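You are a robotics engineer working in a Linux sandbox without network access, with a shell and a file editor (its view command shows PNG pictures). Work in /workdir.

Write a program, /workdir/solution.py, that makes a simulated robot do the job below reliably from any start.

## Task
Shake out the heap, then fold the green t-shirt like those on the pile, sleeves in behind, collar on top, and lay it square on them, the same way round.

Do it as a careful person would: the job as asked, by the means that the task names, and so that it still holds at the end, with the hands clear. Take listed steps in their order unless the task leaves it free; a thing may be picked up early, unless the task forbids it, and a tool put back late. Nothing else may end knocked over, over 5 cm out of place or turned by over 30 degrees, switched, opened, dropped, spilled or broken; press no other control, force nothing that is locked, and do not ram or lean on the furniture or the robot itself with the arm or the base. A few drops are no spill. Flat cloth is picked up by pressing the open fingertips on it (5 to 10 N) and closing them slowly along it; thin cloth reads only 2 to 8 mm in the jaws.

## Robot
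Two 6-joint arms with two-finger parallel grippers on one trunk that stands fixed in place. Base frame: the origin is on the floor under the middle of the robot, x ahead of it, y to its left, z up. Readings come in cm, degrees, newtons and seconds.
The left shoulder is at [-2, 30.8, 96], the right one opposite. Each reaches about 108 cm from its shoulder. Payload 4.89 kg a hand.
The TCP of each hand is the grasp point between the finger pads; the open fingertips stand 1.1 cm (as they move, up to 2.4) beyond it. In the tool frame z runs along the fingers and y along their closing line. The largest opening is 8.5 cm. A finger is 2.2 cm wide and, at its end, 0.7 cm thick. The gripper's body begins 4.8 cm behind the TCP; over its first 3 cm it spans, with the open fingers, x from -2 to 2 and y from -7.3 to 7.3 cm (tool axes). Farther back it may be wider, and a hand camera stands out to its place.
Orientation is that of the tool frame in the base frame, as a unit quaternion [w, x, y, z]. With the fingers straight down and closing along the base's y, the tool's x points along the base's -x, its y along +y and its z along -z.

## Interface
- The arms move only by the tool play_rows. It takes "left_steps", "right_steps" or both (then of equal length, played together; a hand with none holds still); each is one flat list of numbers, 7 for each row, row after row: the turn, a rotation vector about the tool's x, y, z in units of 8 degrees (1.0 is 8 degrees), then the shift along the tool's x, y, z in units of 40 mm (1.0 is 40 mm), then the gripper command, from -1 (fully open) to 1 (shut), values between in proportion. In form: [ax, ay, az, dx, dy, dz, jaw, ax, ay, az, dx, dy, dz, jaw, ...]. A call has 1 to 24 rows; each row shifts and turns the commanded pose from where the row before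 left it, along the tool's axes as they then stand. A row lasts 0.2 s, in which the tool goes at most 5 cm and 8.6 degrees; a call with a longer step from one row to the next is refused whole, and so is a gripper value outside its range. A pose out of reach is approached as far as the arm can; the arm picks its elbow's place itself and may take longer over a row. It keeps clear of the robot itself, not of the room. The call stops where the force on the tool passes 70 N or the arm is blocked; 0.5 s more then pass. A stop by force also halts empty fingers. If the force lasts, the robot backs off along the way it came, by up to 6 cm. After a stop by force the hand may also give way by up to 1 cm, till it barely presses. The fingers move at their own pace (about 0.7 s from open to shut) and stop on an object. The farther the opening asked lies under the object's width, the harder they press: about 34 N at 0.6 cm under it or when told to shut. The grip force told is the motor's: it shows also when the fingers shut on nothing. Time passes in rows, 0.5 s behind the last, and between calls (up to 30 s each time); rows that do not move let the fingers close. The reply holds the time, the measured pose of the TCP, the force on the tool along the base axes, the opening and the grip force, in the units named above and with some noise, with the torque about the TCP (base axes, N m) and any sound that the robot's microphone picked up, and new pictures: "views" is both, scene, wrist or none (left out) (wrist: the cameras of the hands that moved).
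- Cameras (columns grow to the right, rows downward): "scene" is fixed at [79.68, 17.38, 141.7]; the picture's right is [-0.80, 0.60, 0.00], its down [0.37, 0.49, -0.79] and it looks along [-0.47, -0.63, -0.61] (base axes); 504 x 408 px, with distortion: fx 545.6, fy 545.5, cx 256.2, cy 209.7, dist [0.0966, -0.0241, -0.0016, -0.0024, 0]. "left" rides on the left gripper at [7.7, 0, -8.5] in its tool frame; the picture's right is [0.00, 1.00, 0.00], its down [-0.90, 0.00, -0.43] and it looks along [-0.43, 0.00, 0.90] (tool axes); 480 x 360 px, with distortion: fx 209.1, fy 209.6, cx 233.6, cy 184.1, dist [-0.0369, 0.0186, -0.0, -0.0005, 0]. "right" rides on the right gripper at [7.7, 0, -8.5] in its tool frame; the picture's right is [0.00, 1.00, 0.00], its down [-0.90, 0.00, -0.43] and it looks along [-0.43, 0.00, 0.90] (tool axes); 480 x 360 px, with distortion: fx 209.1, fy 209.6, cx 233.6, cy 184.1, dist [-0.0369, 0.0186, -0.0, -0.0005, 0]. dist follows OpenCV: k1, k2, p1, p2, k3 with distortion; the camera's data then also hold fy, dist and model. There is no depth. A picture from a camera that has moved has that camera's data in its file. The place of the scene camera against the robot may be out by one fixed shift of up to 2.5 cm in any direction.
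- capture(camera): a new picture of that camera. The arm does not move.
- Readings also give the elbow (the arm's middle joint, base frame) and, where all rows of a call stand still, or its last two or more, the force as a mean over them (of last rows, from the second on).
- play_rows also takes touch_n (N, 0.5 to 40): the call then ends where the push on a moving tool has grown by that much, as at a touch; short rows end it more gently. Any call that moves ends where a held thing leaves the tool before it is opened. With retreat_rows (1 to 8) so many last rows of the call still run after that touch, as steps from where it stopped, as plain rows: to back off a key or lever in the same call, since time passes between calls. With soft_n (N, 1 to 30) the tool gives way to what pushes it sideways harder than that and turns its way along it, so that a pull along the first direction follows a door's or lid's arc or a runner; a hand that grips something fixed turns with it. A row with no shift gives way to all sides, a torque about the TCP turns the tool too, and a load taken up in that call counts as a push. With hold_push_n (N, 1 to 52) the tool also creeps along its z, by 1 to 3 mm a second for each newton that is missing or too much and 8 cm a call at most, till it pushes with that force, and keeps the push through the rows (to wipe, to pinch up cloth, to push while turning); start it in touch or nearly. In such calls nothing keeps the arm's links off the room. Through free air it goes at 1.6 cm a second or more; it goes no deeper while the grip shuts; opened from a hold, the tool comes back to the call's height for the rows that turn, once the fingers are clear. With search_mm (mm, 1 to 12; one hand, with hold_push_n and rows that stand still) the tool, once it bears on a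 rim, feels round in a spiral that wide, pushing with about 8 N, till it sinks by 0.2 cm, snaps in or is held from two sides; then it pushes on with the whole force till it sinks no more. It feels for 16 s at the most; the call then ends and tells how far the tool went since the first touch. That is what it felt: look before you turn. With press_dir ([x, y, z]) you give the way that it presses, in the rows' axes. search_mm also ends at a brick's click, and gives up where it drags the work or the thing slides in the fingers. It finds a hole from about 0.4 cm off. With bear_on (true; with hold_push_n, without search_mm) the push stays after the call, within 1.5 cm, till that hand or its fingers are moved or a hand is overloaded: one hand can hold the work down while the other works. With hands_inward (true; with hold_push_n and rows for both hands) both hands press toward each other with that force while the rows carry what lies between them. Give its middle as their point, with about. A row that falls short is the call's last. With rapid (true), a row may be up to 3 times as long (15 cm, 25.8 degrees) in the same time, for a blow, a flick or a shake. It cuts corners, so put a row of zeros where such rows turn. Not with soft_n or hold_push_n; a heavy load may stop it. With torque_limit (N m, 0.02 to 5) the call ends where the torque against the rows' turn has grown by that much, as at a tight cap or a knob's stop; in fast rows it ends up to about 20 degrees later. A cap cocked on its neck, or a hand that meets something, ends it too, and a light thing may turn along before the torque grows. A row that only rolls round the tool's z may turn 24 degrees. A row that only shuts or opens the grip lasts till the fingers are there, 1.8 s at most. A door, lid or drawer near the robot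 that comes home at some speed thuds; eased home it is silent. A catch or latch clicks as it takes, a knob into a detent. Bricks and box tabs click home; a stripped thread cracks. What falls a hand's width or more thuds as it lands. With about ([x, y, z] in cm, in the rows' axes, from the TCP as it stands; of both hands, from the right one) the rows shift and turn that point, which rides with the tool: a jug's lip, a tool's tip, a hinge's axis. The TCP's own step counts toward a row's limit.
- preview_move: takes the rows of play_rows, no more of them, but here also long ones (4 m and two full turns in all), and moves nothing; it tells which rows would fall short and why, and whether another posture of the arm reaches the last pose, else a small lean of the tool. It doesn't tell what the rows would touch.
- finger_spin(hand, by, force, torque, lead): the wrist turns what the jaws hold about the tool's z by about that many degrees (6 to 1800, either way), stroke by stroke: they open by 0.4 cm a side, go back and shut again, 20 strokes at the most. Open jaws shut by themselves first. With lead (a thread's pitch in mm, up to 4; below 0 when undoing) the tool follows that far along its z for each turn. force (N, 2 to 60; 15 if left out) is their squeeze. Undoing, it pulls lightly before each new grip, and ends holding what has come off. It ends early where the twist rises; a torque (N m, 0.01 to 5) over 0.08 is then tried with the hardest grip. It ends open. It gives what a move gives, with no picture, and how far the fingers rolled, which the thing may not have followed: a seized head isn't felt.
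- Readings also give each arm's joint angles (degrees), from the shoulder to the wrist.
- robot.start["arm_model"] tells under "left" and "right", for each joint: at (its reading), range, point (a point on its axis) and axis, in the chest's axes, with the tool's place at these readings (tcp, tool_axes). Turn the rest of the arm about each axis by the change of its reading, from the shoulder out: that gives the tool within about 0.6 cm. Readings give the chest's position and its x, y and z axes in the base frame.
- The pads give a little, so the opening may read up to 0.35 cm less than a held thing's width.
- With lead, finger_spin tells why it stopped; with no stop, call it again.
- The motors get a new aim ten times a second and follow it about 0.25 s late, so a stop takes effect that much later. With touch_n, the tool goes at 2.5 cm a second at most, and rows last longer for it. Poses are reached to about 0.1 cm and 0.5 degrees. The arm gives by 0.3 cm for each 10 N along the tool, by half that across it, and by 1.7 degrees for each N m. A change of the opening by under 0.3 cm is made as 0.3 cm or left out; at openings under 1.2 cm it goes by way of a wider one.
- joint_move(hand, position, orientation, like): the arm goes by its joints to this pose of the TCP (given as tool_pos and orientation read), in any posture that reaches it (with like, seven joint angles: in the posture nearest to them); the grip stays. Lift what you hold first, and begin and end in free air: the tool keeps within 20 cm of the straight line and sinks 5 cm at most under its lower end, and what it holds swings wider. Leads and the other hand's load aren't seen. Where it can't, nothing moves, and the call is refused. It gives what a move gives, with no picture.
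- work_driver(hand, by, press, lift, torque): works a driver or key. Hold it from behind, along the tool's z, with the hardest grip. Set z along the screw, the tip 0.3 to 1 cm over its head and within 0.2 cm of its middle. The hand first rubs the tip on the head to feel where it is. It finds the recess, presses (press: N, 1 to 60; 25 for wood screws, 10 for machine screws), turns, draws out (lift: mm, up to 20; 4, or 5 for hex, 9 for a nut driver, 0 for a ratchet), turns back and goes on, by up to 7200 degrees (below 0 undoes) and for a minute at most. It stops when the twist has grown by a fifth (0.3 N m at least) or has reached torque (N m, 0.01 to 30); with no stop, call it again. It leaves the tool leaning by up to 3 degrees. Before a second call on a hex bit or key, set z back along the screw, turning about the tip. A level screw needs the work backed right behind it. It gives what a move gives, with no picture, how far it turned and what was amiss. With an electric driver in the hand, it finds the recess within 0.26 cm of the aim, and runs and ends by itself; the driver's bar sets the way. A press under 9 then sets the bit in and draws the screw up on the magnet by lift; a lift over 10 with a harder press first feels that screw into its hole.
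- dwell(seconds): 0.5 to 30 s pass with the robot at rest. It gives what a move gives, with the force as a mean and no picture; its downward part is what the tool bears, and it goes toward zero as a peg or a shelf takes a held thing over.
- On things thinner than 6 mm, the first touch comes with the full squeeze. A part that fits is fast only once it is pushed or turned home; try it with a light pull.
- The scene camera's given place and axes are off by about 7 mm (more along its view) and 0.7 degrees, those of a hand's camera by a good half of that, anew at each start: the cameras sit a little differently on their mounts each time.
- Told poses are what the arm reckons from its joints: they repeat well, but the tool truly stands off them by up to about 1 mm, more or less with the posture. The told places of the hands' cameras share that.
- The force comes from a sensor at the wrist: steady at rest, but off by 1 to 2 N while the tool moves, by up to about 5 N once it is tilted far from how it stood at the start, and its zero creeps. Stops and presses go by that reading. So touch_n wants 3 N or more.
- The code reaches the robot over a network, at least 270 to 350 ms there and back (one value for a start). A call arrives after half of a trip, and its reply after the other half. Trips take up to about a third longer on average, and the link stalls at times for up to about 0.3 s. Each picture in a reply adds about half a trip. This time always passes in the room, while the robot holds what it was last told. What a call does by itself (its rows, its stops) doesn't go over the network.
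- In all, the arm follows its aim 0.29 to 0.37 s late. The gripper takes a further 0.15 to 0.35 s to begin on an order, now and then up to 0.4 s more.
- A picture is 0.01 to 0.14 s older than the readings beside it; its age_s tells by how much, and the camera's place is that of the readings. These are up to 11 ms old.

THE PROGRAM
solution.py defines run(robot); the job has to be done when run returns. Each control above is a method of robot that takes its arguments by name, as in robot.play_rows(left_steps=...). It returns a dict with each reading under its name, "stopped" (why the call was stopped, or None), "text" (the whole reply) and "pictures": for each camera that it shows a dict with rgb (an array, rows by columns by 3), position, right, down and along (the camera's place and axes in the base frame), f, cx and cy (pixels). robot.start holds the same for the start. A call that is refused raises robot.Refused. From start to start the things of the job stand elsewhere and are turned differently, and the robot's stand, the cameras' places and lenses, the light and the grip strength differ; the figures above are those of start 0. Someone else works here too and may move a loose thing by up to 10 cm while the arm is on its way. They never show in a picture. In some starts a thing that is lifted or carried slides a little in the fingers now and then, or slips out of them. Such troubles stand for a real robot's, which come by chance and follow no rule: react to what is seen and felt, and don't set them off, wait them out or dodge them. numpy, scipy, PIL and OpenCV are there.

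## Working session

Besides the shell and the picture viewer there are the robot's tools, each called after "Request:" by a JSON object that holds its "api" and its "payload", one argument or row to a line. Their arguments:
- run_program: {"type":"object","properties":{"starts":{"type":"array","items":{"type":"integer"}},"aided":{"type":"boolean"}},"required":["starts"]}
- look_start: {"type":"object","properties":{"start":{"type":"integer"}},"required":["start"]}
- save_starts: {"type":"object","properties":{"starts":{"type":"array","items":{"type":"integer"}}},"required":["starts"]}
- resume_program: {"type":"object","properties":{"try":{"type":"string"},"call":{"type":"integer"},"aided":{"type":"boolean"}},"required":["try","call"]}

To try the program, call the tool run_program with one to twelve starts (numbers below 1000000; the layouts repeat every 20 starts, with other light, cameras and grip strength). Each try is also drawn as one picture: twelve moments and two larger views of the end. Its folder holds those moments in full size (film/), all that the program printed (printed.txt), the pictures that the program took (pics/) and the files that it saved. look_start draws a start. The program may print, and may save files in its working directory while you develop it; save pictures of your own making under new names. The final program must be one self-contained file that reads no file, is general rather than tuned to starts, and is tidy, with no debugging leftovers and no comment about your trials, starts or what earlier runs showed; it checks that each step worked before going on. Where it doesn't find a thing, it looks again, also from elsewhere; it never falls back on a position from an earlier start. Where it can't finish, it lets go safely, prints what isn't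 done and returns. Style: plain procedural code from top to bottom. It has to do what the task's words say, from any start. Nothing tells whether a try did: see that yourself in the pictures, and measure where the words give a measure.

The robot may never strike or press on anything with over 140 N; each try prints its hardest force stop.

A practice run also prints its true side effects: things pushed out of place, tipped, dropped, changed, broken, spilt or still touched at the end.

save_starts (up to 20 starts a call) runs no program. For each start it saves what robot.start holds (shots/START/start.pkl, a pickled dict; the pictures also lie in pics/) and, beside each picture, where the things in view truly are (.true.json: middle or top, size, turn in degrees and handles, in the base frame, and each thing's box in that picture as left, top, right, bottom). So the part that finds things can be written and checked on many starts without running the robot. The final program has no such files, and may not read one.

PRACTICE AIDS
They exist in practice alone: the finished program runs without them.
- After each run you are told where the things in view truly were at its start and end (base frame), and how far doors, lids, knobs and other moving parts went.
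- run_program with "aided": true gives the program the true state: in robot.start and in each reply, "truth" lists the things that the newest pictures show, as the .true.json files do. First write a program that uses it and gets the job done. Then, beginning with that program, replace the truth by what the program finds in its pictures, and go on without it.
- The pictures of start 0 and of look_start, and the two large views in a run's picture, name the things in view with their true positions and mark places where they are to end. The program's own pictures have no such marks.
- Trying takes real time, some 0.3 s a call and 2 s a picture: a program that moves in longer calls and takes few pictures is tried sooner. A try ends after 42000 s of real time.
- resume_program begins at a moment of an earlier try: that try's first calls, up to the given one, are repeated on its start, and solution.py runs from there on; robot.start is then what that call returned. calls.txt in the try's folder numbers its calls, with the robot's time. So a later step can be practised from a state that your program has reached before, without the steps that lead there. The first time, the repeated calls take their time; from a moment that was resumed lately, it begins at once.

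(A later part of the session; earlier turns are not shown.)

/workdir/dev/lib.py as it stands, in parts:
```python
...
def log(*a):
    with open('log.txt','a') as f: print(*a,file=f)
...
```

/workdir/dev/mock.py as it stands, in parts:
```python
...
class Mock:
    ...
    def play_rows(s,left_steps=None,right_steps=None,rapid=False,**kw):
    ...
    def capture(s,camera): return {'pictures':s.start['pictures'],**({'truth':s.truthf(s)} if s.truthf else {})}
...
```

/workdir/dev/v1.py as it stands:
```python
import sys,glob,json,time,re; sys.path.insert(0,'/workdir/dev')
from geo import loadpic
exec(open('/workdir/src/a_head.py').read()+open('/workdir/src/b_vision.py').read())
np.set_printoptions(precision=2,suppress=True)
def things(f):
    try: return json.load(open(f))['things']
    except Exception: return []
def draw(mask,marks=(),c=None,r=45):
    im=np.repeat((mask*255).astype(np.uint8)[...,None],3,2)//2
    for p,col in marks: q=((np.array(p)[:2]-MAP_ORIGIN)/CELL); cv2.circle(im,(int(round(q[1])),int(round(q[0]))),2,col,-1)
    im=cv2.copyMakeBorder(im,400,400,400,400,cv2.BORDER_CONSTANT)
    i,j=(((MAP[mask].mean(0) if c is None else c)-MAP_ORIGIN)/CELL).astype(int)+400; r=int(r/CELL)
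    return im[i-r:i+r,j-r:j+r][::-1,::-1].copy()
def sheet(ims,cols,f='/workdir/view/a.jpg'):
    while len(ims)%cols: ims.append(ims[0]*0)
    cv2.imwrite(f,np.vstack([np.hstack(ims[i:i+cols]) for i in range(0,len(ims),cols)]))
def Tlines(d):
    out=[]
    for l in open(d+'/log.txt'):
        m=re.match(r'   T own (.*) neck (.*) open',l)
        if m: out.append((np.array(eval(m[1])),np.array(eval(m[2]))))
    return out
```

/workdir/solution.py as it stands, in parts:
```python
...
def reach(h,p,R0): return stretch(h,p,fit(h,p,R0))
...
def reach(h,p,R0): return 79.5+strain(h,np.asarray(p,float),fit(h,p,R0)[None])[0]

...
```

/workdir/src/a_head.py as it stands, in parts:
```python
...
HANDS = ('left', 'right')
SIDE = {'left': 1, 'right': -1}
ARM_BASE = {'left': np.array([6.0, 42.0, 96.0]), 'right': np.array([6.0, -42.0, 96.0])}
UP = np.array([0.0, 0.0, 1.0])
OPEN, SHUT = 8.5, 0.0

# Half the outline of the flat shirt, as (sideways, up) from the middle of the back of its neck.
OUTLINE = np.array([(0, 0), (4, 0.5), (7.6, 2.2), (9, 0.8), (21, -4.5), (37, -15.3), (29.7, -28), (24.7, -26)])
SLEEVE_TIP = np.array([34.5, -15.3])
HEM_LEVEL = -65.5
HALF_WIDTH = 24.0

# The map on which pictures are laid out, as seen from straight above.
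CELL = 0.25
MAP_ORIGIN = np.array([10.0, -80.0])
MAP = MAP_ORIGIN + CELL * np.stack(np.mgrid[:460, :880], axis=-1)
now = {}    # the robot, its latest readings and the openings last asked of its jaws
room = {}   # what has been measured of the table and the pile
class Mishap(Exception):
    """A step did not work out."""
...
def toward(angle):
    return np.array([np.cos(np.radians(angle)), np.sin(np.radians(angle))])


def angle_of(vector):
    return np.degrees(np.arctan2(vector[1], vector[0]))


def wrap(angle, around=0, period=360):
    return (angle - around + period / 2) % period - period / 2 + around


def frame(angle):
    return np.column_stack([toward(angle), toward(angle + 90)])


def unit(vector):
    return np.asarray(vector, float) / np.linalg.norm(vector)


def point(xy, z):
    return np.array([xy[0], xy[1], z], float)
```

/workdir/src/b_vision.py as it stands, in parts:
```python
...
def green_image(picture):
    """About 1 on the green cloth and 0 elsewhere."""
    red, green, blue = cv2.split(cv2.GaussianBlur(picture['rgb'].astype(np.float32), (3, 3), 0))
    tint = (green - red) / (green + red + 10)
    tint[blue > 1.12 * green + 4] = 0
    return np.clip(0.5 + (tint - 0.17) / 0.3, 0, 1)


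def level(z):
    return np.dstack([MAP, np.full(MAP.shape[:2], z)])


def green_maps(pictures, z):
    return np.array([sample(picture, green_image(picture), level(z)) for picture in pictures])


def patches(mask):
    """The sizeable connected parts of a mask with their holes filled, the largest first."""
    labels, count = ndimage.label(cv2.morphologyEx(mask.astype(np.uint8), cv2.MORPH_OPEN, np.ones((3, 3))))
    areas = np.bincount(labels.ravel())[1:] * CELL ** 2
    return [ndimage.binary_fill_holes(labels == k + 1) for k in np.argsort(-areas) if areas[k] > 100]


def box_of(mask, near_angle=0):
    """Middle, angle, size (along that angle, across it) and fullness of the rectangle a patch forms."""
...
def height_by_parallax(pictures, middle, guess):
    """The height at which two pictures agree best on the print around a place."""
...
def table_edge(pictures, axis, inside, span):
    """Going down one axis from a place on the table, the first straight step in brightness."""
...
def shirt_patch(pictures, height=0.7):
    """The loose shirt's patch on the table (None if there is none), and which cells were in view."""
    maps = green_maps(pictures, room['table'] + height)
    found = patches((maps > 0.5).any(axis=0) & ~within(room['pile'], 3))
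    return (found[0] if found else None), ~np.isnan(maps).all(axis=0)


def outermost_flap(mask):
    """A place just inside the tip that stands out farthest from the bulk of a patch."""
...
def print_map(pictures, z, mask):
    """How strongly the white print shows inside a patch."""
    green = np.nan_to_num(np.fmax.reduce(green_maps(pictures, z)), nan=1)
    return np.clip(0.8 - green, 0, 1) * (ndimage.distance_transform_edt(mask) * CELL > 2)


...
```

View /workdir/view/a.jpg

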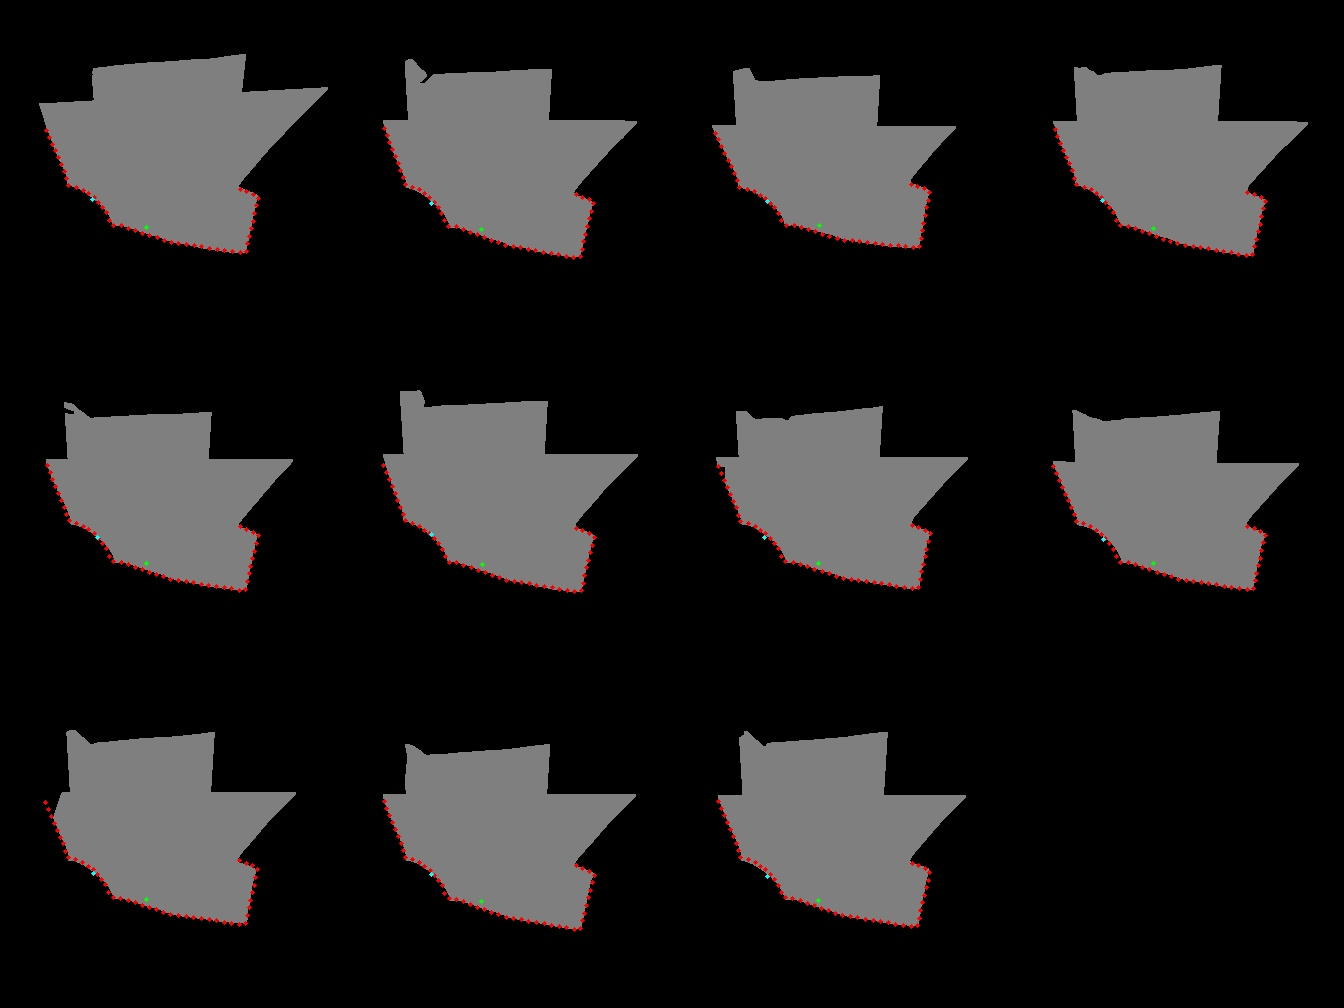

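```bash
cd /workdir; cat > /tmp/t5.py <<'E'
exec(open('/workdir/dev/v1.py').read())
rows=[]
for f in sorted(glob.glob('runs/008_*/pics/001_*.png')+glob.glob('runs/008_*/pics/004_*.png')+glob.glob('runs/008_*/pics/01[2-5]_right.png')+glob.glob('shots/*/pics/000_[lr]*.png')):
    a=cv2.GaussianBlur(cv2.imread(f)[...,::-1].astype(np.float32),(3,3),0); L=np.log(a+8)
    t=L[...,1]-.6*L[...,0]-.4*L[...,2]
    g=cv2.erode((t>.26).astype(np.uint8),np.ones((5,5)))>0; b=cv2.erode((t<.26).astype(np.uint8),np.ones((7,7)))>0
    if g.sum()<500: continue
    rows.append([*np.percentile(t[g],[2,50]),*np.percentile(t[b],[50,99.5])])
    if rows[-1][1]<.42 or rows[-1][3]>.14: print(f,np.array(rows[-1]))
r=np.array(rows); print(len(r)); print(np.percentile(r,[0,10,50,90,100],axis=0))
E
python3 /tmp/t5.py
```

```text
runs/008_start0/pics/001_left.png [0.31 0.4  0.03 0.07]
runs/008_start0/pics/001_right.png [0.32 0.37 0.03 0.07]
runs/008_start0/pics/004_left.png [0.28 0.36 0.05 0.11]
runs/008_start0/pics/014_right.png [0.29 0.36 0.06 0.1 ]
runs/008_start0/pics/015_right.png [0.28 0.37 0.05 0.14]
runs/008_start1/pics/001_left.png [ 0.3   0.36 -0.01  0.03]
runs/008_start1/pics/001_right.png [0.29 0.35 0.01 0.06]
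runs/008_start1/pics/004_left.png [0.28 0.33 0.01 0.06]
runs/008_start1/pics/015_right.png [0.29 0.37 0.03 0.1 ]
runs/008_start11/pics/001_left.png [0.31 0.39 0.03 0.07]
runs/008_start11/pics/001_right.png [0.28 0.35 0.02 0.05]
runs/008_start11/pics/004_left.png [0.29 0.35 0.04 0.12]
runs/008_start12/pics/001_left.png [0.3  0.38 0.02 0.06]
runs/008_start12/pics/001_right.png [0.29 0.35 0.02 0.06]
runs/008_start12/pics/004_left.png [0.28 0.35 0.04 0.08]
runs/008_start12/pics/014_right.png [0.28 0.36 0.04 0.08]
runs/008_start12/pics/015_right.png [0.27 0.36 0.03 0.2 ]
runs/008_start14/pics/001_left.png [0.3  0.38 0.02 0.06]
runs/008_start14/pics/001_right.png [ 0.28  0.33 -0.    0.03]
runs/008_start14/pics/004_left.png [0.28 0.35 0.03 0.11]
runs/008_start14/pics/014_right.png [0.29 0.35 0.01 0.19]
runs/008_start14/pics/015_right.png [0.29 0.34 0.   0.23]
runs/008_start15/pics/001_left.png [0.31 0.38 0.03 0.07]
runs/008_start15/pics/001_right.png [ 0.28  0.33 -0.    0.05]
runs/008_start15/pics/004_left.png [0.29 0.35 0.04 0.11]
runs/008_start15/pics/015_right.png [0.3  0.35 0.01 0.15]
runs/008_start16/pics/001_left.png [ 0.3   0.35 -0.    0.05]
runs/008_start16/pics/001_right.png [0.27 0.34 0.01 0.05]
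runs/008_start16/pics/004_left.png [0.28 0.32 0.02 0.09]
runs/008_start16/pics/014_right.png [0.28 0.36 0.02 0.07]
runs/008_start16/pics/015_right.png [0.28 0.36 0.03 0.21]
runs/008_start18/pics/001_left.png [0.3  0.38 0.01 0.04]
runs/008_start18/pics/001_right.png [ 0.28  0.33 -0.    0.04]
runs/008_start18/pics/004_left.png [0.28 0.34 0.03 0.07]
runs/008_start18/pics/012_right.png [0.28 0.35 0.02 0.13]
runs/008_start18/pics/014_right.png [0.29 0.35 0.02 0.23]
runs/008_start19/pics/001_left.png [0.29 0.36 0.01 0.05]
runs/008_start19/pics/001_right.png [0.28 0.33 0.   0.04]
runs/008_start19/pics/004_left.png [0.28 0.33 0.02 0.08]
runs/008_start19/pics/012_right.png [0.28 0.35 0.02 0.18]
runs/008_start19/pics/014_right.png [0.28 0.35 0.01 0.22]
runs/008_start3/pics/001_left.png [0.31 0.38 0.03 0.07]
runs/008_start3/pics/001_right.png [ 0.28  0.31 -0.02  0.02]
runs/008_start3/pics/004_left.png [0.29 0.35 0.04 0.08]
runs/008_start3/pics/014_right.png [ 0.29  0.33 -0.    0.21]
runs/008_start3/pics/015_right.png [ 0.28  0.33 -0.    0.22]
runs/008_start6/pics/001_left.png [0.29 0.36 0.01 0.05]
runs/008_start6/pics/001_right.png [ 0.28  0.32 -0.    0.04]
runs/008_start6/pics/004_left.png [0.28 0.33 0.03 0.08]
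runs/008_start6/pics/015_right.png [0.3  0.35 0.01 0.2 ]
runs/008_start9/pics/001_left.png [ 0.29  0.35 -0.    0.03]
runs/008_start9/pics/001_right.png [ 0.27  0.31 -0.02  0.02]
runs/008_start9/pics/004_left.png [0.28 0.32 0.02 0.07]
runs/008_start9/pics/014_right.png [0.29 0.33 0.   0.22]
runs/008_start9/pics/015_right.png [ 0.28  0.33 -0.    0.21]
shots/0/pics/000_left.png [0.3  0.39 0.05 0.09]
shots/0/pics/000_right.png [0.29 0.36 0.03 0.08]
shots/1/pics/000_left.png [0.28 0.34 0.02 0.15]
shots/1/pics/000_right.png [0.28 0.34 0.02 0.07]
shots/10/pics/000_left.png [0.29 0.34 0.01 0.13]
shots/10/pics/000_right.png [0.27 0.34 0.01 0.06]
shots/11/pics/000_left.png [0.3  0.36 0.04 0.12]
shots/11/pics/000_right.png [0.28 0.35 0.02 0.07]
shots/12/pics/000_left.png [0.29 0.36 0.04 0.09]
shots/12/pics/000_right.png [0.29 0.35 0.03 0.07]
shots/13/pics/000_left.png [0.3  0.38 0.05 0.09]
shots/13/pics/000_right.png [0.27 0.34 0.02 0.08]
shots/14/pics/000_left.png [0.29 0.35 0.03 0.1 ]
shots/14/pics/000_right.png [ 0.28  0.33 -0.    0.04]
shots/15/pics/000_left.png [0.29 0.36 0.04 0.09]
shots/15/pics/000_right.png [ 0.27  0.33 -0.    0.06]
shots/16/pics/000_left.png [0.27 0.32 0.02 0.07]
shots/16/pics/000_right.png [0.29 0.34 0.01 0.05]
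shots/17/pics/000_left.png [0.28 0.34 0.04 0.1 ]
shots/17/pics/000_right.png [0.29 0.35 0.02 0.06]
shots/18/pics/000_left.png [0.29 0.35 0.03 0.08]
shots/18/pics/000_right.png [ 0.27  0.32 -0.    0.04]
shots/19/pics/000_left.png [0.28 0.33 0.02 0.11]
shots/19/pics/000_right.png [0.28 0.33 0.   0.04]
shots/2/pics/000_left.png [0.29 0.35 0.03 0.1 ]
shots/2/pics/000_right.png [0.28 0.33 0.   0.05]
shots/3/pics/000_left.png [0.29 0.36 0.04 0.1 ]
shots/3/pics/000_right.png [ 0.27  0.32 -0.02  0.04]
shots/4/pics/000_left.png [0.29 0.34 0.02 0.12]
shots/4/pics/000_right.png [0.29 0.35 0.02 0.06]
shots/5/pics/000_left.png [0.29 0.35 0.03 0.12]
shots/5/pics/000_right.png [0.29 0.37 0.04 0.1 ]
shots/6/pics/000_left.png [0.28 0.33 0.03 0.06]
shots/6/pics/000_right.png [ 0.28  0.32 -0.    0.05]
shots/7/pics/000_left.png [0.28 0.33 0.01 0.06]
shots/7/pics/000_right.png [ 0.29  0.33 -0.01  0.03]
shots/8/pics/000_left.png [0.29 0.35 0.03 0.09]
shots/8/pics/000_right.png [0.28 0.34 0.01 0.05]
shots/9/pics/000_left.png [0.28 0.32 0.02 0.05]
shots/9/pics/000_right.png [ 0.28  0.32 -0.02  0.03]
95
[[ 0.27  0.31 -0.02  0.02]
 [ 0.28  0.32 -0.    0.04]
 [ 0.28  0.35  0.02  0.07]
 [ 0.3   0.37  0.04  0.19]
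 [ 0.32  0.4   0.06  0.23]]
```

```bash
cd /workdir; python3 - <<'E'
s=open('/workdir/src/b_vision.py').read()
a=s.index('    red, green, blue = cv2.split'); b=s.index('def level')
s=s[:a]+'''    red, green, blue = cv2.split(np.log(cv2.GaussianBlur(picture['rgb'].astype(np.float32), (3, 3), 0) + 8))
    tint = green - 0.6 * red - 0.4 * blue
    tint[blue > green + 0.12] = 0
    return np.clip((tint - 0.03) / 0.31, 0, 1)


'''+s[b:]
s=s.replace("np.clip(0.8 - green, 0, 1)","np.clip(0.7 - green, 0, 1)")
open('/workdir/src/b_vision.py','w').write(s)
E
cat > src/c_motion.py <<'E'

# ---------------------------------------------------------------- moving

def pose(hand):
    w, x, y, z = now['reading'][hand + '_orientation']
    return np.array(now['reading'][hand + '_tool_pos'], float), Rotation.from_quat([x, y, z, w]).as_matrix()


def tool(yaw, lean=0, lean_to=None):
    """Fingers down and closing square to the yaw, then swung out by the lean (toward the yaw by default)."""
    x, y = toward(yaw if lean_to is None else lean_to)
    swing = Rotation.from_rotvec([lean * y, -lean * x, 0], degrees=True)
    return (swing * Rotation.from_euler('z', yaw, degrees=True)).as_matrix() @ np.diag([-1.0, 1.0, -1.0])


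def bearing(hand, xy):
    return angle_of(np.asarray(xy)[:2] - ARM_BASE[hand][:2])


def strain(hand, position, tools):
    """By how much each of these orientations would take the arm past its limits; 0 where it is at ease."""
    fingers = tools[:, :, 2]
    wrist = position - 24.2 * fingers - ARM_BASE[hand]
    radius = np.maximum(np.hypot(wrist[:, 0], wrist[:, 1]), 1e-6)
    swivel = np.arctan2(wrist[:, 1], wrist[:, 0]) + SIDE[hand] * np.arcsin(np.minimum(1, 13.3 / radius))
    outward = np.column_stack([np.cos(swivel), np.sin(swivel), 0 * swivel])
    link = np.cross(fingers, np.cross(UP, outward))
    bend = np.maximum(np.linalg.norm(link, axis=1), 1e-6)
    link /= bend[:, None]
    forearm_end = wrist - 10 * link
    stretch = np.hypot((forearm_end * outward).sum(axis=1), forearm_end[:, 2])
    roll = np.degrees(np.arccos(np.clip(-(link * tools[:, :, 0]).sum(axis=1), -1, 1)))
    floor = min(position[2] - 2.4, room['table'] + 6)
    camera_z = position[2] + tools[:, 2] @ CAMERA
    knuckle_z = position[2] - 6.5 * np.abs(tools[:, 2, 1]) - 7.5 * tools[:, 2, 2]
    excess = [stretch - 79.5, 26 - stretch, 19 - radius, (roll - 165) / 5, (0.45 - bend) * 30,
              floor + 3.5 - camera_z, floor + 1.5 - knuckle_z]
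    return np.maximum(excess, 0).sum(axis=0)


def eased(hand, position, wanted):
    """The pose at this position whose orientation is nearest to the wanted one and within reach."""
    if strain(hand, position, wanted[None])[0] == 0:
        return position, wanted
    options = SWINGS @ wanted
    return position, options[np.argmin(SWING_SIZES + 40 * strain(hand, position, options))]


def place(hand, xy, height, yaw, lean=0, lean_to=None):
    return eased(hand, point(xy, room['table'] + height), tool(yaw, lean, lean_to))


def in_reach(hand, xy, height, yaw):
    position, orientation = place(hand, xy, height, yaw)
    return strain(hand, position, orientation[None])[0] < 0.5


def play(paths, views=None, **options):
    """Run each hand through its list of (position, orientation, opening), one row to each."""
    count = len(next(iter(paths.values())))
    for first in range(0, count, 24):
        steps = {}
        for hand, path in paths.items():
            position, orientation = pose(hand)
            rows = []
            for next_position, next_orientation, opening in path[first:first + 24]:
                turn = Rotation.from_matrix(orientation.T @ next_orientation).as_rotvec(degrees=True)
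                rows += [*turn / 8, *orientation.T @ (next_position - position) / 4, 1 - 2 * opening / OPEN]
                position, orientation = next_position, next_orientation
                now[hand] = opening
            steps[hand + '_steps'] = [float(value) for value in rows]
        if views and first + 24 >= count:
            steps['views'] = views
        now['reading'] = now['robot'].play_rows(**steps, **options)
        if now['reading']['stopped']:
            if 'touch_n' in options:
                return
            raise Mishap(now['reading']['stopped'])


def move(step=4.0, turn=7.5, opening=None, **options):
    """Take the hands named together through their lists of poses, at most step cm to a row."""
    ways = {hand: [pose(hand)] + options.pop(hand) for hand in HANDS if hand in options}
    paths = {hand: [] for hand in ways}
    for leg in range(len(next(iter(ways.values()))) - 1):
        shifts = {hand: way[leg + 1][0] - way[leg][0] for hand, way in ways.items()}
        turns = {hand: Rotation.from_matrix(way[leg][1].T @ way[leg + 1][1]).as_rotvec(degrees=True)
                 for hand, way in ways.items()}
        count = int(np.ceil(max(1, *(np.linalg.norm(shift) / step for shift in shifts.values()),
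                                *(np.linalg.norm(angle) / turn for angle in turns.values()))))
        for hand, way in ways.items():
            position, orientation = way[leg]
            for share in np.arange(1, count + 1) / count:
                rolled = orientation @ Rotation.from_rotvec(turns[hand] * share, degrees=True).as_matrix()
                paths[hand].append((position + shifts[hand] * share, rolled, now[hand] if opening is None else opening))
    play(paths, **options)
    for hand, way in ways.items():    #DBG
        if np.linalg.norm(pose(hand)[0] - way[-1][0]) > 0.9 and 'touch_n' not in options: log('  short', hand, pose(hand)[0], way[-1][0])    #DBG


def gap(hand):
    return now['reading'][hand + '_finger_gap']


def holding(hand):
    return now[hand] == SHUT and gap(hand) > 0.08


def check_hold(hands):
    if not all(holding(hand) for hand in hands):
        raise Mishap('the cloth is not in the fingers')


def set_jaws(openings):
    play({hand: [(*pose(hand), opening)] for hand, opening in openings.items()})


def tighten(hands):
    """The jaws can come to rest on soft cloth with little force: ease them open and shut them again."""
    if any(gap(hand) > 1.1 for hand in hands):
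        set_jaws({hand: SHUT for hand in hands})
    for _ in range(2):
        slack = [hand for hand in hands if holding(hand) and now['reading'][hand + '_grasp_force'] < 14]
        if slack:
            show('slack')    #DBG
            set_jaws({hand: gap(hand) + 0.35 for hand in slack})
            set_jaws({hand: SHUT for hand in slack})


def pinch(spots, opening=4.5, height=0):
    """Pinch up the cloth at each hand's (place, yaw) by pressing on it and closing."""
    for _ in range(2):
        move(opening=opening, **{hand: [place(hand, xy, height + above, yaw) for above in (12, 3.3)]
                                 for hand, (xy, yaw) in spots.items()})
        closing = [opening] * 4 + [0.6 * opening, SHUT, SHUT]
        play({hand: [(pose(hand)[0] + 0.06 * (k % 2 == 0) * pose(hand)[1][:, 0], pose(hand)[1], width)
                     for k, width in enumerate(closing)] for hand in spots}, hold_push_n=7)
        tighten(list(spots))
        show('pinched')    #DBG
        spots = {hand: spot for hand, spot in spots.items() if not holding(hand)}
        if not spots:
            return
    raise Mishap('the fingers closed on nothing')


def release(hands, opening=2.5):
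    set_jaws({hand: opening for hand in hands})
    play({hand: [(pose(hand)[0] - back * pose(hand)[1][:, 2], pose(hand)[1], opening) for back in (1, 2.5, 5, 8, 11)]
          for hand in hands})


def shake(hands, stroke, times):
    paths = {}
    for hand in hands:
        position, orientation = pose(hand)
        paths[hand] = [(position - UP * drop, orientation, SHUT) for drop in (stroke, stroke, 0, 0)] * times
    play(paths, rapid=True)
    check_hold(hands)


def view_pose(hand, xy, height):
    """The pose that puts the hand's camera as nearly above a place as the arm allows."""
    homeward = unit(ARM_BASE[hand][:2] - xy)
    for back in range(0, 80, 2):
        eye = point(xy + back * homeward, room['table'] + height)
        orientation = tool(0, np.degrees(np.arctan2(xy[0] - eye[0], height)) - 10)
        if strain(hand, eye - orientation @ CAMERA, orientation[None])[0] == 0:
            break
    return eye - orientation @ CAMERA, orientation


def snap(hand):
    return now['robot'].capture(camera=hand)['pictures'][hand]


def look(height, **places):
    """Pictures from above the places, one from each hand named."""
    move(opening=OPEN, **{hand: [view_pose(hand, np.asarray(xy, float), height)] for hand, xy in places.items()})
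    return [snap(hand) for hand in places]


def park(hand):
    return place(hand, (48, 62 if hand == 'left' else min(-35, room['right_edge'] - 10)), 42, 0)

E
python3 - <<'E'
s=open('/workdir/src/a_head.py').read()
s=s.replace("OPEN, SHUT = 8.5, 0.0\n","""OPEN, SHUT = 8.5, 0.0
CAMERA = np.array([7.7, 0.0, -8.5])

# The ways in which a hand may swing and twist away from a wanted orientation to ease the arm.
SWINGS = Rotation.concatenate([
    Rotation.from_rotvec([(a, b, 0) for a in range(-90, 91, 3) for b in range(-90, 91, 3) if np.hypot(a, b) <= 95],
                         degrees=True) * Rotation.from_euler('z', twist, degrees=True)
    for twist in (0, -12, 12, -25, 25)])
SWING_SIZES, SWINGS = np.degrees(SWINGS.magnitude()), SWINGS.as_matrix()
""")
open('/workdir/src/a_head.py','w').write(s)
E
cat > src/d_pile.py <<'E'

# ---------------------------------------------------------------- the table and the pile

def survey():
    """Find the pile and the heap, and measure the table and the pile."""
    room['table'] = 75.0
    for y in (10, 40, -15):
        pictures = look(66, left=(58, y + 33), right=(58, y - 33))
        boxes = [box_of(patch) for patch in patches((green_maps(pictures, room['table'] + 3) > 0.5).any(axis=0))]
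        if len(boxes) >= 2:
            break
    else:
        raise Mishap('the heap and the pile are not both in sight')
    pile, heap = sorted(boxes[:2], key=lambda box: -box['fullness'] * box['size'].prod())
    room['pile'], room['shirt'] = pile, heap['middle']

    pair = look(52, left=pile['middle'] + (0, 6)) + look(52, left=pile['middle'] - (0, 16))
    room['pile_top'] = height_by_parallax(pair, pile['middle'], room['table'] + 4)
    bare = pile['middle'] + 27 * unit(heap['middle'] - pile['middle'])
    above = place('left', bare, room['pile_top'] + 2 - room['table'], 0)
    move(left=[above])
    move(left=[(above[0] - 16 * UP, above[1])], step=0.7, touch_n=4)
    if not now['reading']['stopped']:
        raise Mishap('no table was felt beside the pile')
    position, orientation = pose('left')
    room['table'] = position[2] - 1.2 - 5 * abs(orientation[2, 1])
    show('table')    #DBG
    move(left=[(position + 22 * UP, orientation)])

    x, y = heap['middle']
    room['right_edge'] = table_edge(pictures, 1, y + 15, (x - 35, x + 30))
    room['near_edge'] = table_edge(pictures, 0, x, (room['right_edge'] + 3, room['right_edge'] + 55))
    room['pile'] = pile = measure_pile(pile['middle'])
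    room['home'] = {'middle': pile['middle'].copy(), 'angle': pile['angle']}
    log('SURVEY', {k: v for k, v in room.items() if k != 'home'})    #DBG


def measure_pile(expected):
    for height in (54, 68):
        green = green_maps(look(height, left=expected), room['pile_top'] - 1)[0] > 0.5
        boxes = [box_of(patch) for patch in patches(green & (np.linalg.norm(MAP - expected, axis=-1) < 42))]
        boxes = [box for box in boxes if np.linalg.norm(box['middle'] - expected) < 16]
        if boxes and (boxes[0]['fullness'] > 0.88 or height == 68):
            log('  pile', boxes[0], pile_truth())    #DBG
            return boxes[0]
    raise Mishap('the pile is not where it was')


def push_path(middle, angle):
    """Places and headings for the open fingers that push the pile's board along an arc to a new pose."""
    pile = room['pile']
    turn = angle - pile['angle']
    shift = (middle - pile['middle']) @ frame(pile['angle'] + turn / 2)
    face = min((90, -90, 0, 180), key=lambda side: abs(wrap(angle_of(shift) - side)) - (20 if side % 180 else 0))
    half_length, half_width = (pile['size'] + BOARD_RIM) / 2
    depth, breadth = (half_width, half_length) if face % 180 else (half_length, half_width)
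    slant = np.clip(wrap(angle_of(shift) - face), -28, 28)
    length = max(shift @ toward(face) / np.cos(np.radians(slant)), 1)
    turn = np.clip(turn, -2 * length, 2 * length)
    lever = -depth * np.tan(np.radians(slant)) - 240 * np.radians(turn) / length / np.cos(np.radians(slant))
    contact = -toward(face) * (depth + 0.7) + toward(face + 90) * np.clip(lever, 6 - breadth, breadth - 6)
    centre, heading = pile['middle'], pile['angle']
    path = [(centre + frame(heading) @ (contact - toward(face) * back), heading + face) for back in (3, 0)]
    count = int(length // 3) + 1
    for _ in range(count):
        centre = centre + toward(heading + turn / count / 2 + face + slant) * length / count
        heading += turn / count
        path.append((centre + frame(heading) @ contact, heading + face))
    return path, centre


def slide_pile(middle, angle, near_enough):
    """Slide the pile on its board with the left hand until near_enough(pile) holds. Tells if it does."""
    for _ in range(4):
        if near_enough(room['pile']):
            break
        path, expected = push_path(np.asarray(middle, float), angle)
        log('PUSH from', room['pile']['middle'], room['pile']['angle'], 'to', middle, angle, 'expected', expected)    #DBG
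        (start, heading), (end, last) = path[0], path[-1]
        spin = wrap(heading, 60, 180) - heading
        lean = 3 if abs(wrap(heading + 90)) < 45 else 10

        def finger(xy, height, heading):
            return point(xy, room['table'] + height), tool(heading + spin, lean, heading)

        move(opening=OPEN, left=[place('left', start, 26, heading + spin), finger(start, 10, heading),
                                 finger(start, 1.7, heading)])
        move(step=1.6, left=[finger(xy, 1.7, way) for xy, way in path[1:]])
        show('pushed')    #DBG
        end = end - 3 * toward(last)
        move(left=[finger(end, 2.7, last), finger(end, 14, last), place('left', end, 28, last + spin)])
        room['pile'] = measure_pile(expected)
    return near_enough(room['pile'])


def check_pile():
    """Look at the pile again; where someone has shifted it, it belongs that much farther on."""
    pile = measure_pile(room['pile']['middle'])
    shift = pile['middle'] - room['pile']['middle']
    if np.linalg.norm(shift) > 2:
        room['home']['middle'] += shift
    room['pile'] = pile


def slide_pile_home():
    home = room['home']
    return slide_pile(home['middle'], home['angle'], lambda pile: (
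        np.linalg.norm(pile['middle'] - home['middle']) < 2 and abs(pile['angle'] - home['angle']) < 6))

E
cat > src/dbg.py <<'E'

# debugging
np.set_printoptions(precision=2, suppress=True)
def log(*a):
    with open('log.txt','a') as f: print(*[round(float(x),2) if isinstance(x,(float,np.floating)) else ({k:(round(float(v),2) if isinstance(v,(float,np.floating)) else v) for k,v in x.items()} if isinstance(x,dict) else x) for x in a],file=f)
def show(tag=''):
    r=now['reading']
    log(tag,'t',r['t'],*[f"| {h[0]} {r[h+'_tool_pos']} F{r[h+'_wrist_force']} gap {r[h+'_finger_gap']} g {r[h+'_grasp_force']}" for h in HANDS])
_snap=snap
def snap(hand):
    r=now['robot'].capture(camera=hand); now['truth']=r.get('truth') or []
    return r['pictures'][hand]
def truth():
    for t in now.get('truth',[]):
        if 'neck' in t: return t
def tshow(tag=''):
    t=truth()
    if t: log('   T',tag,'own',t['own_corners'],'neck',t['neck'],'open',t['lies_open'],'top',t['top_z'],'corners',t.get('corners'))
    return t
def pile_truth():
    P=[t for t in now.get('truth',[]) if t['name'].startswith('folded')]
    if P:
        t=max(P,key=lambda t:t['centre'][2]); return t['centre'],t['yaw']+90
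E
cat > /tmp/e9.py <<'E'
BOARD_RIM=np.array([2.8,3.4])
def run(robot):
    now.update(robot=robot,reading=robot.start,left=OPEN,right=OPEN)
    survey()
    move(left=[park('left')])
    p=look(52,right=room['shirt']); mask,_=shirt_patch(p); g=outermost_flap(mask); T=tshow()
    log('FLAP',g,g-np.array(T['own_corners'][2][:2]))
    move(right=[park('right')])
    p=look(34,left=g)
    y0=max(room['right_edge']+1.5,-31); P=room['pile']
    slide_pile((P['middle'][0],y0+89),P['angle']/2,lambda p:p['middle'][1]>y0+86)
    x=max(56,room['near_edge']+20); y=max(room['right_edge']+51,30)
    slide_pile((x,y),-6,lambda p:abs(p['middle'][1]-y)<2.5 and abs(p['middle'][0]-x)<3 and abs(p['angle']+6)<7) if room['shirt'][1]+34<y else None
    log('home',slide_pile_home())
E
cat src/a_head.py src/b_vision.py src/c_motion.py src/d_pile.py src/dbg.py /tmp/e9.py > solution.py; python3 -c "
import solution"
```

```text
(no output)
```

Request:
{"api": "run_program", "payload": {
  "starts": [0,1,2,3,4,5,8,10,13,16,17,19],
  "aided": true
}}

```text
start 0: the program crashed; ended at 20 s after 10 calls; force stops 0; side effects: none; picture: runs/012_start0/film.png
truly, at the start (base frame, cm): green t-shirt middle [56.3, -37.7, 78.1], its own corners (two of the hem, then the upper outer ends) [[69.4, -39.4, 74.3], [54.5, -39.9, 74.2], [67.2, -28.4, 74.2], [64.0, -45.4, 74.1]], the middle of its top edge [43.7, -33.6, 74.7], 13% lying open
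truly, at the end (base frame, cm): green t-shirt middle [56.3, -37.7, 78.1], its own corners (two of the hem, then the upper outer ends) [[69.4, -39.4, 74.3], [54.5, -39.9, 74.2], [67.2, -28.4, 74.2], [64.0, -45.4, 74.1]], the middle of its top edge [43.7, -33.6, 74.7], 13% lying open; folded green t-shirt middle [50.5, 28.8, 77.8], turned -78.0 degrees; folded green t-shirt middle [50.8, 29.2, 75.9], turned -79.0 degrees; shirt board middle [51.0, 29.1, 74.4], turned -79.0 degrees
Traceback (most recent call last):
  File "solution.py", line 563, in run
    survey()
    ~~~~~~^^
  File "solution.py", line 459, in survey
    room['near_edge'] = table_edge(pictures, 0, x, (room['right_edge'] + 3, room['right_edge'] + 55))
                        ~~~~~~~~~~^^^^^^^^^^^^^^^^^^^^^^^^^^^^^^^^^^^^^^^^^^^^^^^^^^^^^^^^^^^^^^^^^^^
  File "solution.py", line 166, in table_edge
    raise Mishap('an edge of the table is not to be seen')
<run_path>.Mishap: an edge of the table is not to be seen

start 1: the program ran to its end; ended at 90 s after 34 calls; force stops 0; side effects: none; picture: runs/012_start1/film.png
truly, at the start (base frame, cm): green t-shirt middle [77.7, -8.1, 78.1], its own corners (two of the hem, then the upper outer ends) [[90.8, -6.9, 74.3], [76.3, -10.7, 74.2], [86.3, 3.3, 74.2], [86.8, -14.0, 74.1]], the middle of its top edge [64.5, -6.9, 74.8], 13% lying open; folded green t-shirt middle [63.9, 58.4, 77.8], turned -75.0 degrees
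truly, at the end (base frame, cm): green t-shirt middle [77.7, -8.1, 78.1], its own corners (two of the hem, then the upper outer ends) [[90.8, -6.9, 74.3], [76.3, -10.7, 74.2], [86.3, 3.3, 74.2], [86.8, -14.0, 74.1]], the middle of its top edge [64.5, -6.9, 74.8], 13% lying open; folded green t-shirt middle [63.5, 58.4, 77.8], turned -75.0 degrees; folded green t-shirt middle [63.8, 58.8, 75.9], turned -77.0 degrees; shirt board middle [64.0, 58.7, 74.4], turned -76.0 degrees

start 2: the program ran to its end; ended at 85 s after 34 calls; force stops 0; side effects: none; picture: runs/012_start2/film.png
truly, at the start (base frame, cm): green t-shirt middle [74.8, -9.2, 78.1], its own corners (two of the hem, then the upper outer ends) [[88.0, -9.1, 74.3], [73.2, -11.7, 74.2], [84.3, 1.4, 74.1], [83.4, -15.8, 74.1]], the middle of its top edge [61.7, -6.8, 74.8], 13% lying open; folded green t-shirt middle [62.9, 55.9, 77.8], turned -103.0 degrees; folded green t-shirt middle [63.3, 56.2, 75.9], turned -104.0 degrees; shirt board middle [63.5, 55.9, 74.4], turned -104.0 degrees
truly, at the end (base frame, cm): green t-shirt middle [74.8, -9.2, 78.1], its own corners (two of the hem, then the upper outer ends) [[88.0, -9.1, 74.3], [73.2, -11.7, 74.2], [84.3, 1.4, 74.1], [83.4, -15.8, 74.1]], the middle of its top edge [61.7, -6.8, 74.8], 13% lying open; folded green t-shirt middle [62.7, 55.7, 77.8], turned -102.0 degrees; folded green t-shirt middle [63.1, 56.0, 75.9], turned -103.0 degrees; shirt board middle [63.2, 55.8, 74.4], turned -103.0 degrees

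start 3: the program crashed; ended at 20 s after 10 calls; force stops 0; side effects: none; picture: runs/012_start3/film.png
truly, at the start (base frame, cm): green t-shirt middle [56.8, 19.2, 78.1], its own corners (two of the hem, then the upper outer ends) [[68.8, 13.9, 74.3], [54.3, 17.6, 74.2], [69.8, 25.0, 74.1], [61.9, 9.7, 74.1]], the middle of its top edge [45.8, 26.8, 74.8], 13% lying open; folded green t-shirt middle [49.7, 80.0, 77.8], turned -77.0 degrees
truly, at the end (base frame, cm): green t-shirt middle [56.8, 19.2, 78.1], its own corners (two of the hem, then the upper outer ends) [[68.8, 13.9, 74.3], [54.3, 17.6, 74.2], [69.8, 25.0, 74.1], [61.9, 9.7, 74.1]], the middle of its top edge [45.8, 26.8, 74.8], 13% lying open; folded green t-shirt middle [49.7, 80.0, 77.8], turned -77.0 degrees; folded green t-shirt middle [49.9, 80.5, 75.9], turned -79.0 degrees; shirt board middle [50.1, 80.3, 74.4], turned -78.0 degrees
Traceback (most recent call last):
  File "solution.py", line 563, in run
    survey()
    ~~~~~~^^
  File "solution.py", line 459, in survey
    room['near_edge'] = table_edge(pictures, 0, x, (room['right_edge'] + 3, room['right_edge'] + 55))
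                        ~~~~~~~~~~^^^^^^^^^^^^^^^^^^^^^^^^^^^^^^^^^^^^^^^^^^^^^^^^^^^^^^^^^^^^^^^^^^^
  File "solution.py", line 166, in table_edge
    raise Mishap('an edge of the table is not to be seen')
<run_path>.Mishap: an edge of the table is not to be seen

start 4: the program ran to its end; ended at 86 s after 34 calls; force stops 0; side effects: none; picture: runs/012_start4/film.png
truly, at the start (base frame, cm): green t-shirt middle [71.1, -4.3, 78.1], its own corners (two of the hem, then the upper outer ends) [[84.3, -4.0, 74.3], [69.6, -6.8, 74.2], [80.4, 6.6, 74.2], [79.8, -10.7, 74.1]], the middle of its top edge [58.0, -2.2, 74.8], 13% lying open; folded green t-shirt middle [56.2, 52.7, 77.8], turned -94.0 degrees; folded green t-shirt middle [56.5, 53.1, 75.9], turned -96.0 degrees; shirt board middle [56.7, 52.9, 74.4], turned -95.0 degrees
truly, at the end (base frame, cm): green t-shirt middle [71.1, -4.3, 78.1], its own corners (two of the hem, then the upper outer ends) [[84.3, -4.0, 74.3], [69.6, -6.8, 74.2], [80.4, 6.6, 74.2], [79.8, -10.7, 74.1]], the middle of its top edge [58.0, -2.2, 74.8], 13% lying open; folded green t-shirt middle [55.9, 52.8, 77.8], turned -93.0 degrees; folded green t-shirt middle [56.3, 53.1, 75.9], turned -95.0 degrees; shirt board middle [56.5, 52.9, 74.4], turned -94.0 degrees

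start 5: the program crashed; ended at 20 s after 10 calls; force stops 0; side effects: none; picture: runs/012_start5/film.png
truly, at the start (base frame, cm): green t-shirt middle [55.5, -36.8, 78.1], its own corners (two of the hem, then the upper outer ends) [[68.7, -36.5, 74.3], [54.0, -39.3, 74.2], [64.9, -26.0, 74.2], [64.2, -43.2, 74.1]], the middle of its top edge [42.4, -34.6, 74.8], 13% lying open; folded green t-shirt middle [49.9, 24.9, 77.8], turned -97.0 degrees; folded green t-shirt middle [50.2, 25.2, 75.9], turned -99.0 degrees
truly, at the end (base frame, cm): green t-shirt middle [55.5, -36.8, 78.1], its own corners (two of the hem, then the upper outer ends) [[68.7, -36.5, 74.3], [54.0, -39.3, 74.2], [64.9, -26.0, 74.2], [64.2, -43.2, 74.1]], the middle of its top edge [42.4, -34.6, 74.8], 13% lying open; folded green t-shirt middle [49.9, 24.9, 77.8], turned -97.0 degrees; folded green t-shirt middle [50.2, 25.2, 75.9], turned -99.0 degrees; shirt board middle [50.4, 25.0, 74.4], turned -98.0 degrees
Traceback (most recent call last):
  File "solution.py", line 563, in run
    survey()
    ~~~~~~^^
  File "solution.py", line 459, in survey
    room['near_edge'] = table_edge(pictures, 0, x, (room['right_edge'] + 3, room['right_edge'] + 55))
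                        ~~~~~~~~~~^^^^^^^^^^^^^^^^^^^^^^^^^^^^^^^^^^^^^^^^^^^^^^^^^^^^^^^^^^^^^^^^^^^
  File "solution.py", line 166, in table_edge
    raise Mishap('an edge of the table is not to be seen')
<run_path>.Mishap: an edge of the table is not to be seen

start 8: the program ran to its end; ended at 66 s after 28 calls; force stops 0; side effects: none; picture: runs/012_start8/film.png
truly, at the start (base frame, cm): green t-shirt middle [71.4, 9.3, 78.1], its own corners (two of the hem, then the upper outer ends) [[84.5, 7.7, 74.3], [69.6, 7.0, 74.2], [82.3, 18.6, 74.1], [79.1, 1.7, 74.1]], the middle of its top edge [58.8, 13.3, 74.7], 13% lying open; folded green t-shirt middle [55.5, 65.9, 77.8], turned -96.0 degrees; folded green t-shirt middle [55.9, 66.2, 75.9], turned -98.0 degrees; shirt board middle [56.0, 66.0, 74.4], turned -97.0 degrees
truly, at the end (base frame, cm): green t-shirt middle [71.4, 9.3, 78.1], its own corners (two of the hem, then the upper outer ends) [[84.5, 7.7, 74.3], [69.6, 7.0, 74.2], [82.3, 18.6, 74.1], [79.1, 1.7, 74.1]], the middle of its top edge [58.8, 13.3, 74.7], 13% lying open; folded green t-shirt middle [55.7, 65.0, 77.8], turned -95.0 degrees; folded green t-shirt middle [56.0, 65.4, 75.9], turned -96.0 degrees; shirt board middle [56.2, 65.2, 74.4], turned -96.0 degrees

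start 10: the program crashed; ended at 19 s after 10 calls; force stops 0; side effects: none; picture: runs/012_start10/film.png
truly, at the start (base frame, cm): green t-shirt middle [63.0, 11.0, 78.1], its own corners (two of the hem, then the upper outer ends) [[75.5, 6.9, 74.3], [60.7, 9.1, 74.2], [75.4, 18.1, 74.1], [69.1, 2.0, 74.1]], the middle of its top edge [51.3, 17.4, 74.8], 13% lying open; folded green t-shirt middle [54.4, 64.9, 77.8], turned -108.0 degrees; folded green t-shirt middle [54.9, 65.2, 75.9], turned -109.0 degrees; shirt board middle [55.0, 65.0, 74.4], turned -108.0 degrees
truly, at the end (base frame, cm): green t-shirt middle [63.0, 11.0, 78.1], its own corners (two of the hem, then the upper outer ends) [[75.5, 6.9, 74.3], [60.7, 9.1, 74.2], [75.4, 18.1, 74.1], [69.1, 2.0, 74.1]], the middle of its top edge [51.3, 17.4, 74.8], 13% lying open; folded green t-shirt middle [54.4, 64.9, 77.8], turned -108.0 degrees; folded green t-shirt middle [54.9, 65.2, 75.9], turned -109.0 degrees; shirt board middle [55.0, 65.0, 74.4], turned -108.0 degrees
Traceback (most recent call last):
  File "solution.py", line 563, in run
    survey()
    ~~~~~~^^
  File "solution.py", line 459, in survey
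    room['near_edge'] = table_edge(pictures, 0, x, (room['right_edge'] + 3, room['right_edge'] + 55))
                        ~~~~~~~~~~^^^^^^^^^^^^^^^^^^^^^^^^^^^^^^^^^^^^^^^^^^^^^^^^^^^^^^^^^^^^^^^^^^^
  File "solution.py", line 166, in table_edge
    raise Mishap('an edge of the table is not to be seen')
<run_path>.Mishap: an edge of the table is not to be seen

start 13: the program ran to its end; ended at 98 s after 38 calls; force stops 0; side effects: none; picture: runs/012_start13/film.png
truly, at the start (base frame, cm): green t-shirt middle [78.5, -20.5, 78.1], its own corners (two of the hem, then the upper outer ends) [[91.1, -24.3, 74.3], [76.3, -22.4, 74.2], [90.8, -13.1, 74.2], [84.8, -29.3, 74.1]], the middle of its top edge [66.7, -14.4, 74.8], 13% lying open; folded green t-shirt middle [67.8, 44.6, 77.8], turned -76.0 degrees; folded green t-shirt middle [68.0, 45.0, 75.9], turned -77.0 degrees; shirt board middle [68.3, 44.9, 74.4], turned -76.0 degrees
truly, at the end (base frame, cm): green t-shirt middle [78.5, -20.5, 78.1], its own corners (two of the hem, then the upper outer ends) [[91.1, -24.3, 74.3], [76.3, -22.4, 74.2], [90.8, -13.1, 74.2], [84.8, -29.3, 74.1]], the middle of its top edge [66.7, -14.4, 74.8], 13% lying open; folded green t-shirt middle [67.3, 44.8, 77.8], turned -75.0 degrees; folded green t-shirt middle [67.5, 45.3, 75.9], turned -76.0 degrees; shirt board middle [67.7, 45.1, 74.4], turned -76.0 degrees

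start 16: the program ran to its end; ended at 85 s after 34 calls; force stops 0; side effects: none; picture: runs/012_start16/film.png
truly, at the start (base frame, cm): green t-shirt middle [71.1, -1.0, 78.1], its own corners (two of the hem, then the upper outer ends) [[84.0, 1.4, 74.3], [70.0, -3.7, 74.2], [78.6, 11.2, 74.1], [80.7, -5.9, 74.1]], the middle of its top edge [57.8, -1.0, 74.8], 13% lying open
truly, at the end (base frame, cm): green t-shirt middle [71.1, -1.0, 78.1], its own corners (two of the hem, then the upper outer ends) [[84.0, 1.4, 74.3], [70.0, -3.7, 74.2], [78.6, 11.2, 74.1], [80.7, -5.9, 74.1]], the middle of its top edge [57.8, -1.0, 74.8], 13% lying open; folded green t-shirt middle [65.1, 61.5, 77.8], turned -107.0 degrees; folded green t-shirt middle [65.6, 61.8, 75.9], turned -109.0 degrees; shirt board middle [65.7, 61.6, 74.4], turned -108.0 degrees

start 17: the program crashed; ended at 58 s after 26 calls; force stops 0; side effects: pile board was pushed out of place; picture: runs/012_start17/film.png
truly, at the start (base frame, cm): green t-shirt middle [76.6, 36.8, 78.1], its own corners (two of the hem, then the upper outer ends) [[88.6, 31.4, 74.3], [74.1, 35.2, 74.2], [89.6, 42.6, 74.2], [81.7, 27.3, 74.1]], the middle of its top edge [65.6, 44.3, 74.8], 13% lying open
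truly, at the end (base frame, cm): green t-shirt middle [76.6, 36.8, 78.1], its own corners (two of the hem, then the upper outer ends) [[88.6, 31.4, 74.3], [74.1, 35.2, 74.2], [89.6, 42.6, 74.2], [81.7, 27.3, 74.1]], the middle of its top edge [65.6, 44.3, 74.8], 13% lying open; folded green t-shirt middle [60.2, 110.5, 77.8], turned -94.0 degrees; shirt board middle [60.7, 110.7, 74.4], turned -95.0 degrees
Traceback (most recent call last):
  File "solution.py", line 572, in run
    slide_pile((x,y),-6,lambda p:abs(p['middle'][1]-y)<2.5 and abs(p['middle'][0]-x)<3 and abs(p['angle']+6)<7) if room['shirt'][1]+34<y else None
    ~~~~~~~~~~^^^^^^^^^^^^^^^^^^^^^^^^^^^^^^^^^^^^^^^^^^^^^^^^^^^^^^^^^^^^^^^^^^^^^^^^^^^^^^^^^^^^^^^^^^^^^^^^^
  File "solution.py", line 515, in slide_pile
    move(step=1.6, left=[finger(xy, 1.7, way) for xy, way in path[1:]])
    ~~~~^^^^^^^^^^^^^^^^^^^^^^^^^^^^^^^^^^^^^^^^^^^^^^^^^^^^^^^^^^^^^^^
  File "solution.py", line 339, in move
    play(paths, **options)
    ~~~~^^^^^^^^^^^^^^^^^^
  File "solution.py", line 317, in play
    now['reading'] = now['robot'].play_rows(**steps, **options)
                     ~~~~~~~~~~~~~~~~~~~~~~^^^^^^^^^^^^^^^^^^^^
Refused: row 1 steps farther than a row can; nothing moved

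start 19: the program crashed; ended at 20 s after 10 calls; force stops 0; side effects: none; picture: runs/012_start19/film.png
truly, at the start (base frame, cm): green t-shirt middle [58.2, -0.6, 78.1], its own corners (two of the hem, then the upper outer ends) [[71.1, 2.3, 74.3], [57.2, -3.4, 74.2], [65.3, 11.8, 74.2], [68.0, -5.2, 74.1]], the middle of its top edge [45.0, -1.1, 74.8], 13% lying open
truly, at the end (base frame, cm): green t-shirt middle [58.2, -0.6, 78.1], its own corners (two of the hem, then the upper outer ends) [[71.1, 2.3, 74.3], [57.2, -3.4, 74.2], [65.3, 11.8, 74.2], [68.0, -5.2, 74.1]], the middle of its top edge [45.0, -1.1, 74.8], 13% lying open; folded green t-shirt middle [44.2, 64.1, 77.8], turned -85.0 degrees; folded green t-shirt middle [44.5, 64.6, 75.9], turned -86.0 degrees; shirt board middle [44.7, 64.4, 74.4], turned -86.0 degrees
Traceback (most recent call last):
  File "solution.py", line 563, in run
    survey()
    ~~~~~~^^
  File "solution.py", line 459, in survey
    room['near_edge'] = table_edge(pictures, 0, x, (room['right_edge'] + 3, room['right_edge'] + 55))
                        ~~~~~~~~~~^^^^^^^^^^^^^^^^^^^^^^^^^^^^^^^^^^^^^^^^^^^^^^^^^^^^^^^^^^^^^^^^^^^
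  File "solution.py", line 166, in table_edge
    raise Mishap('an edge of the table is not to be seen')
<run_path>.Mishap: an edge of the table is not to be seen
```

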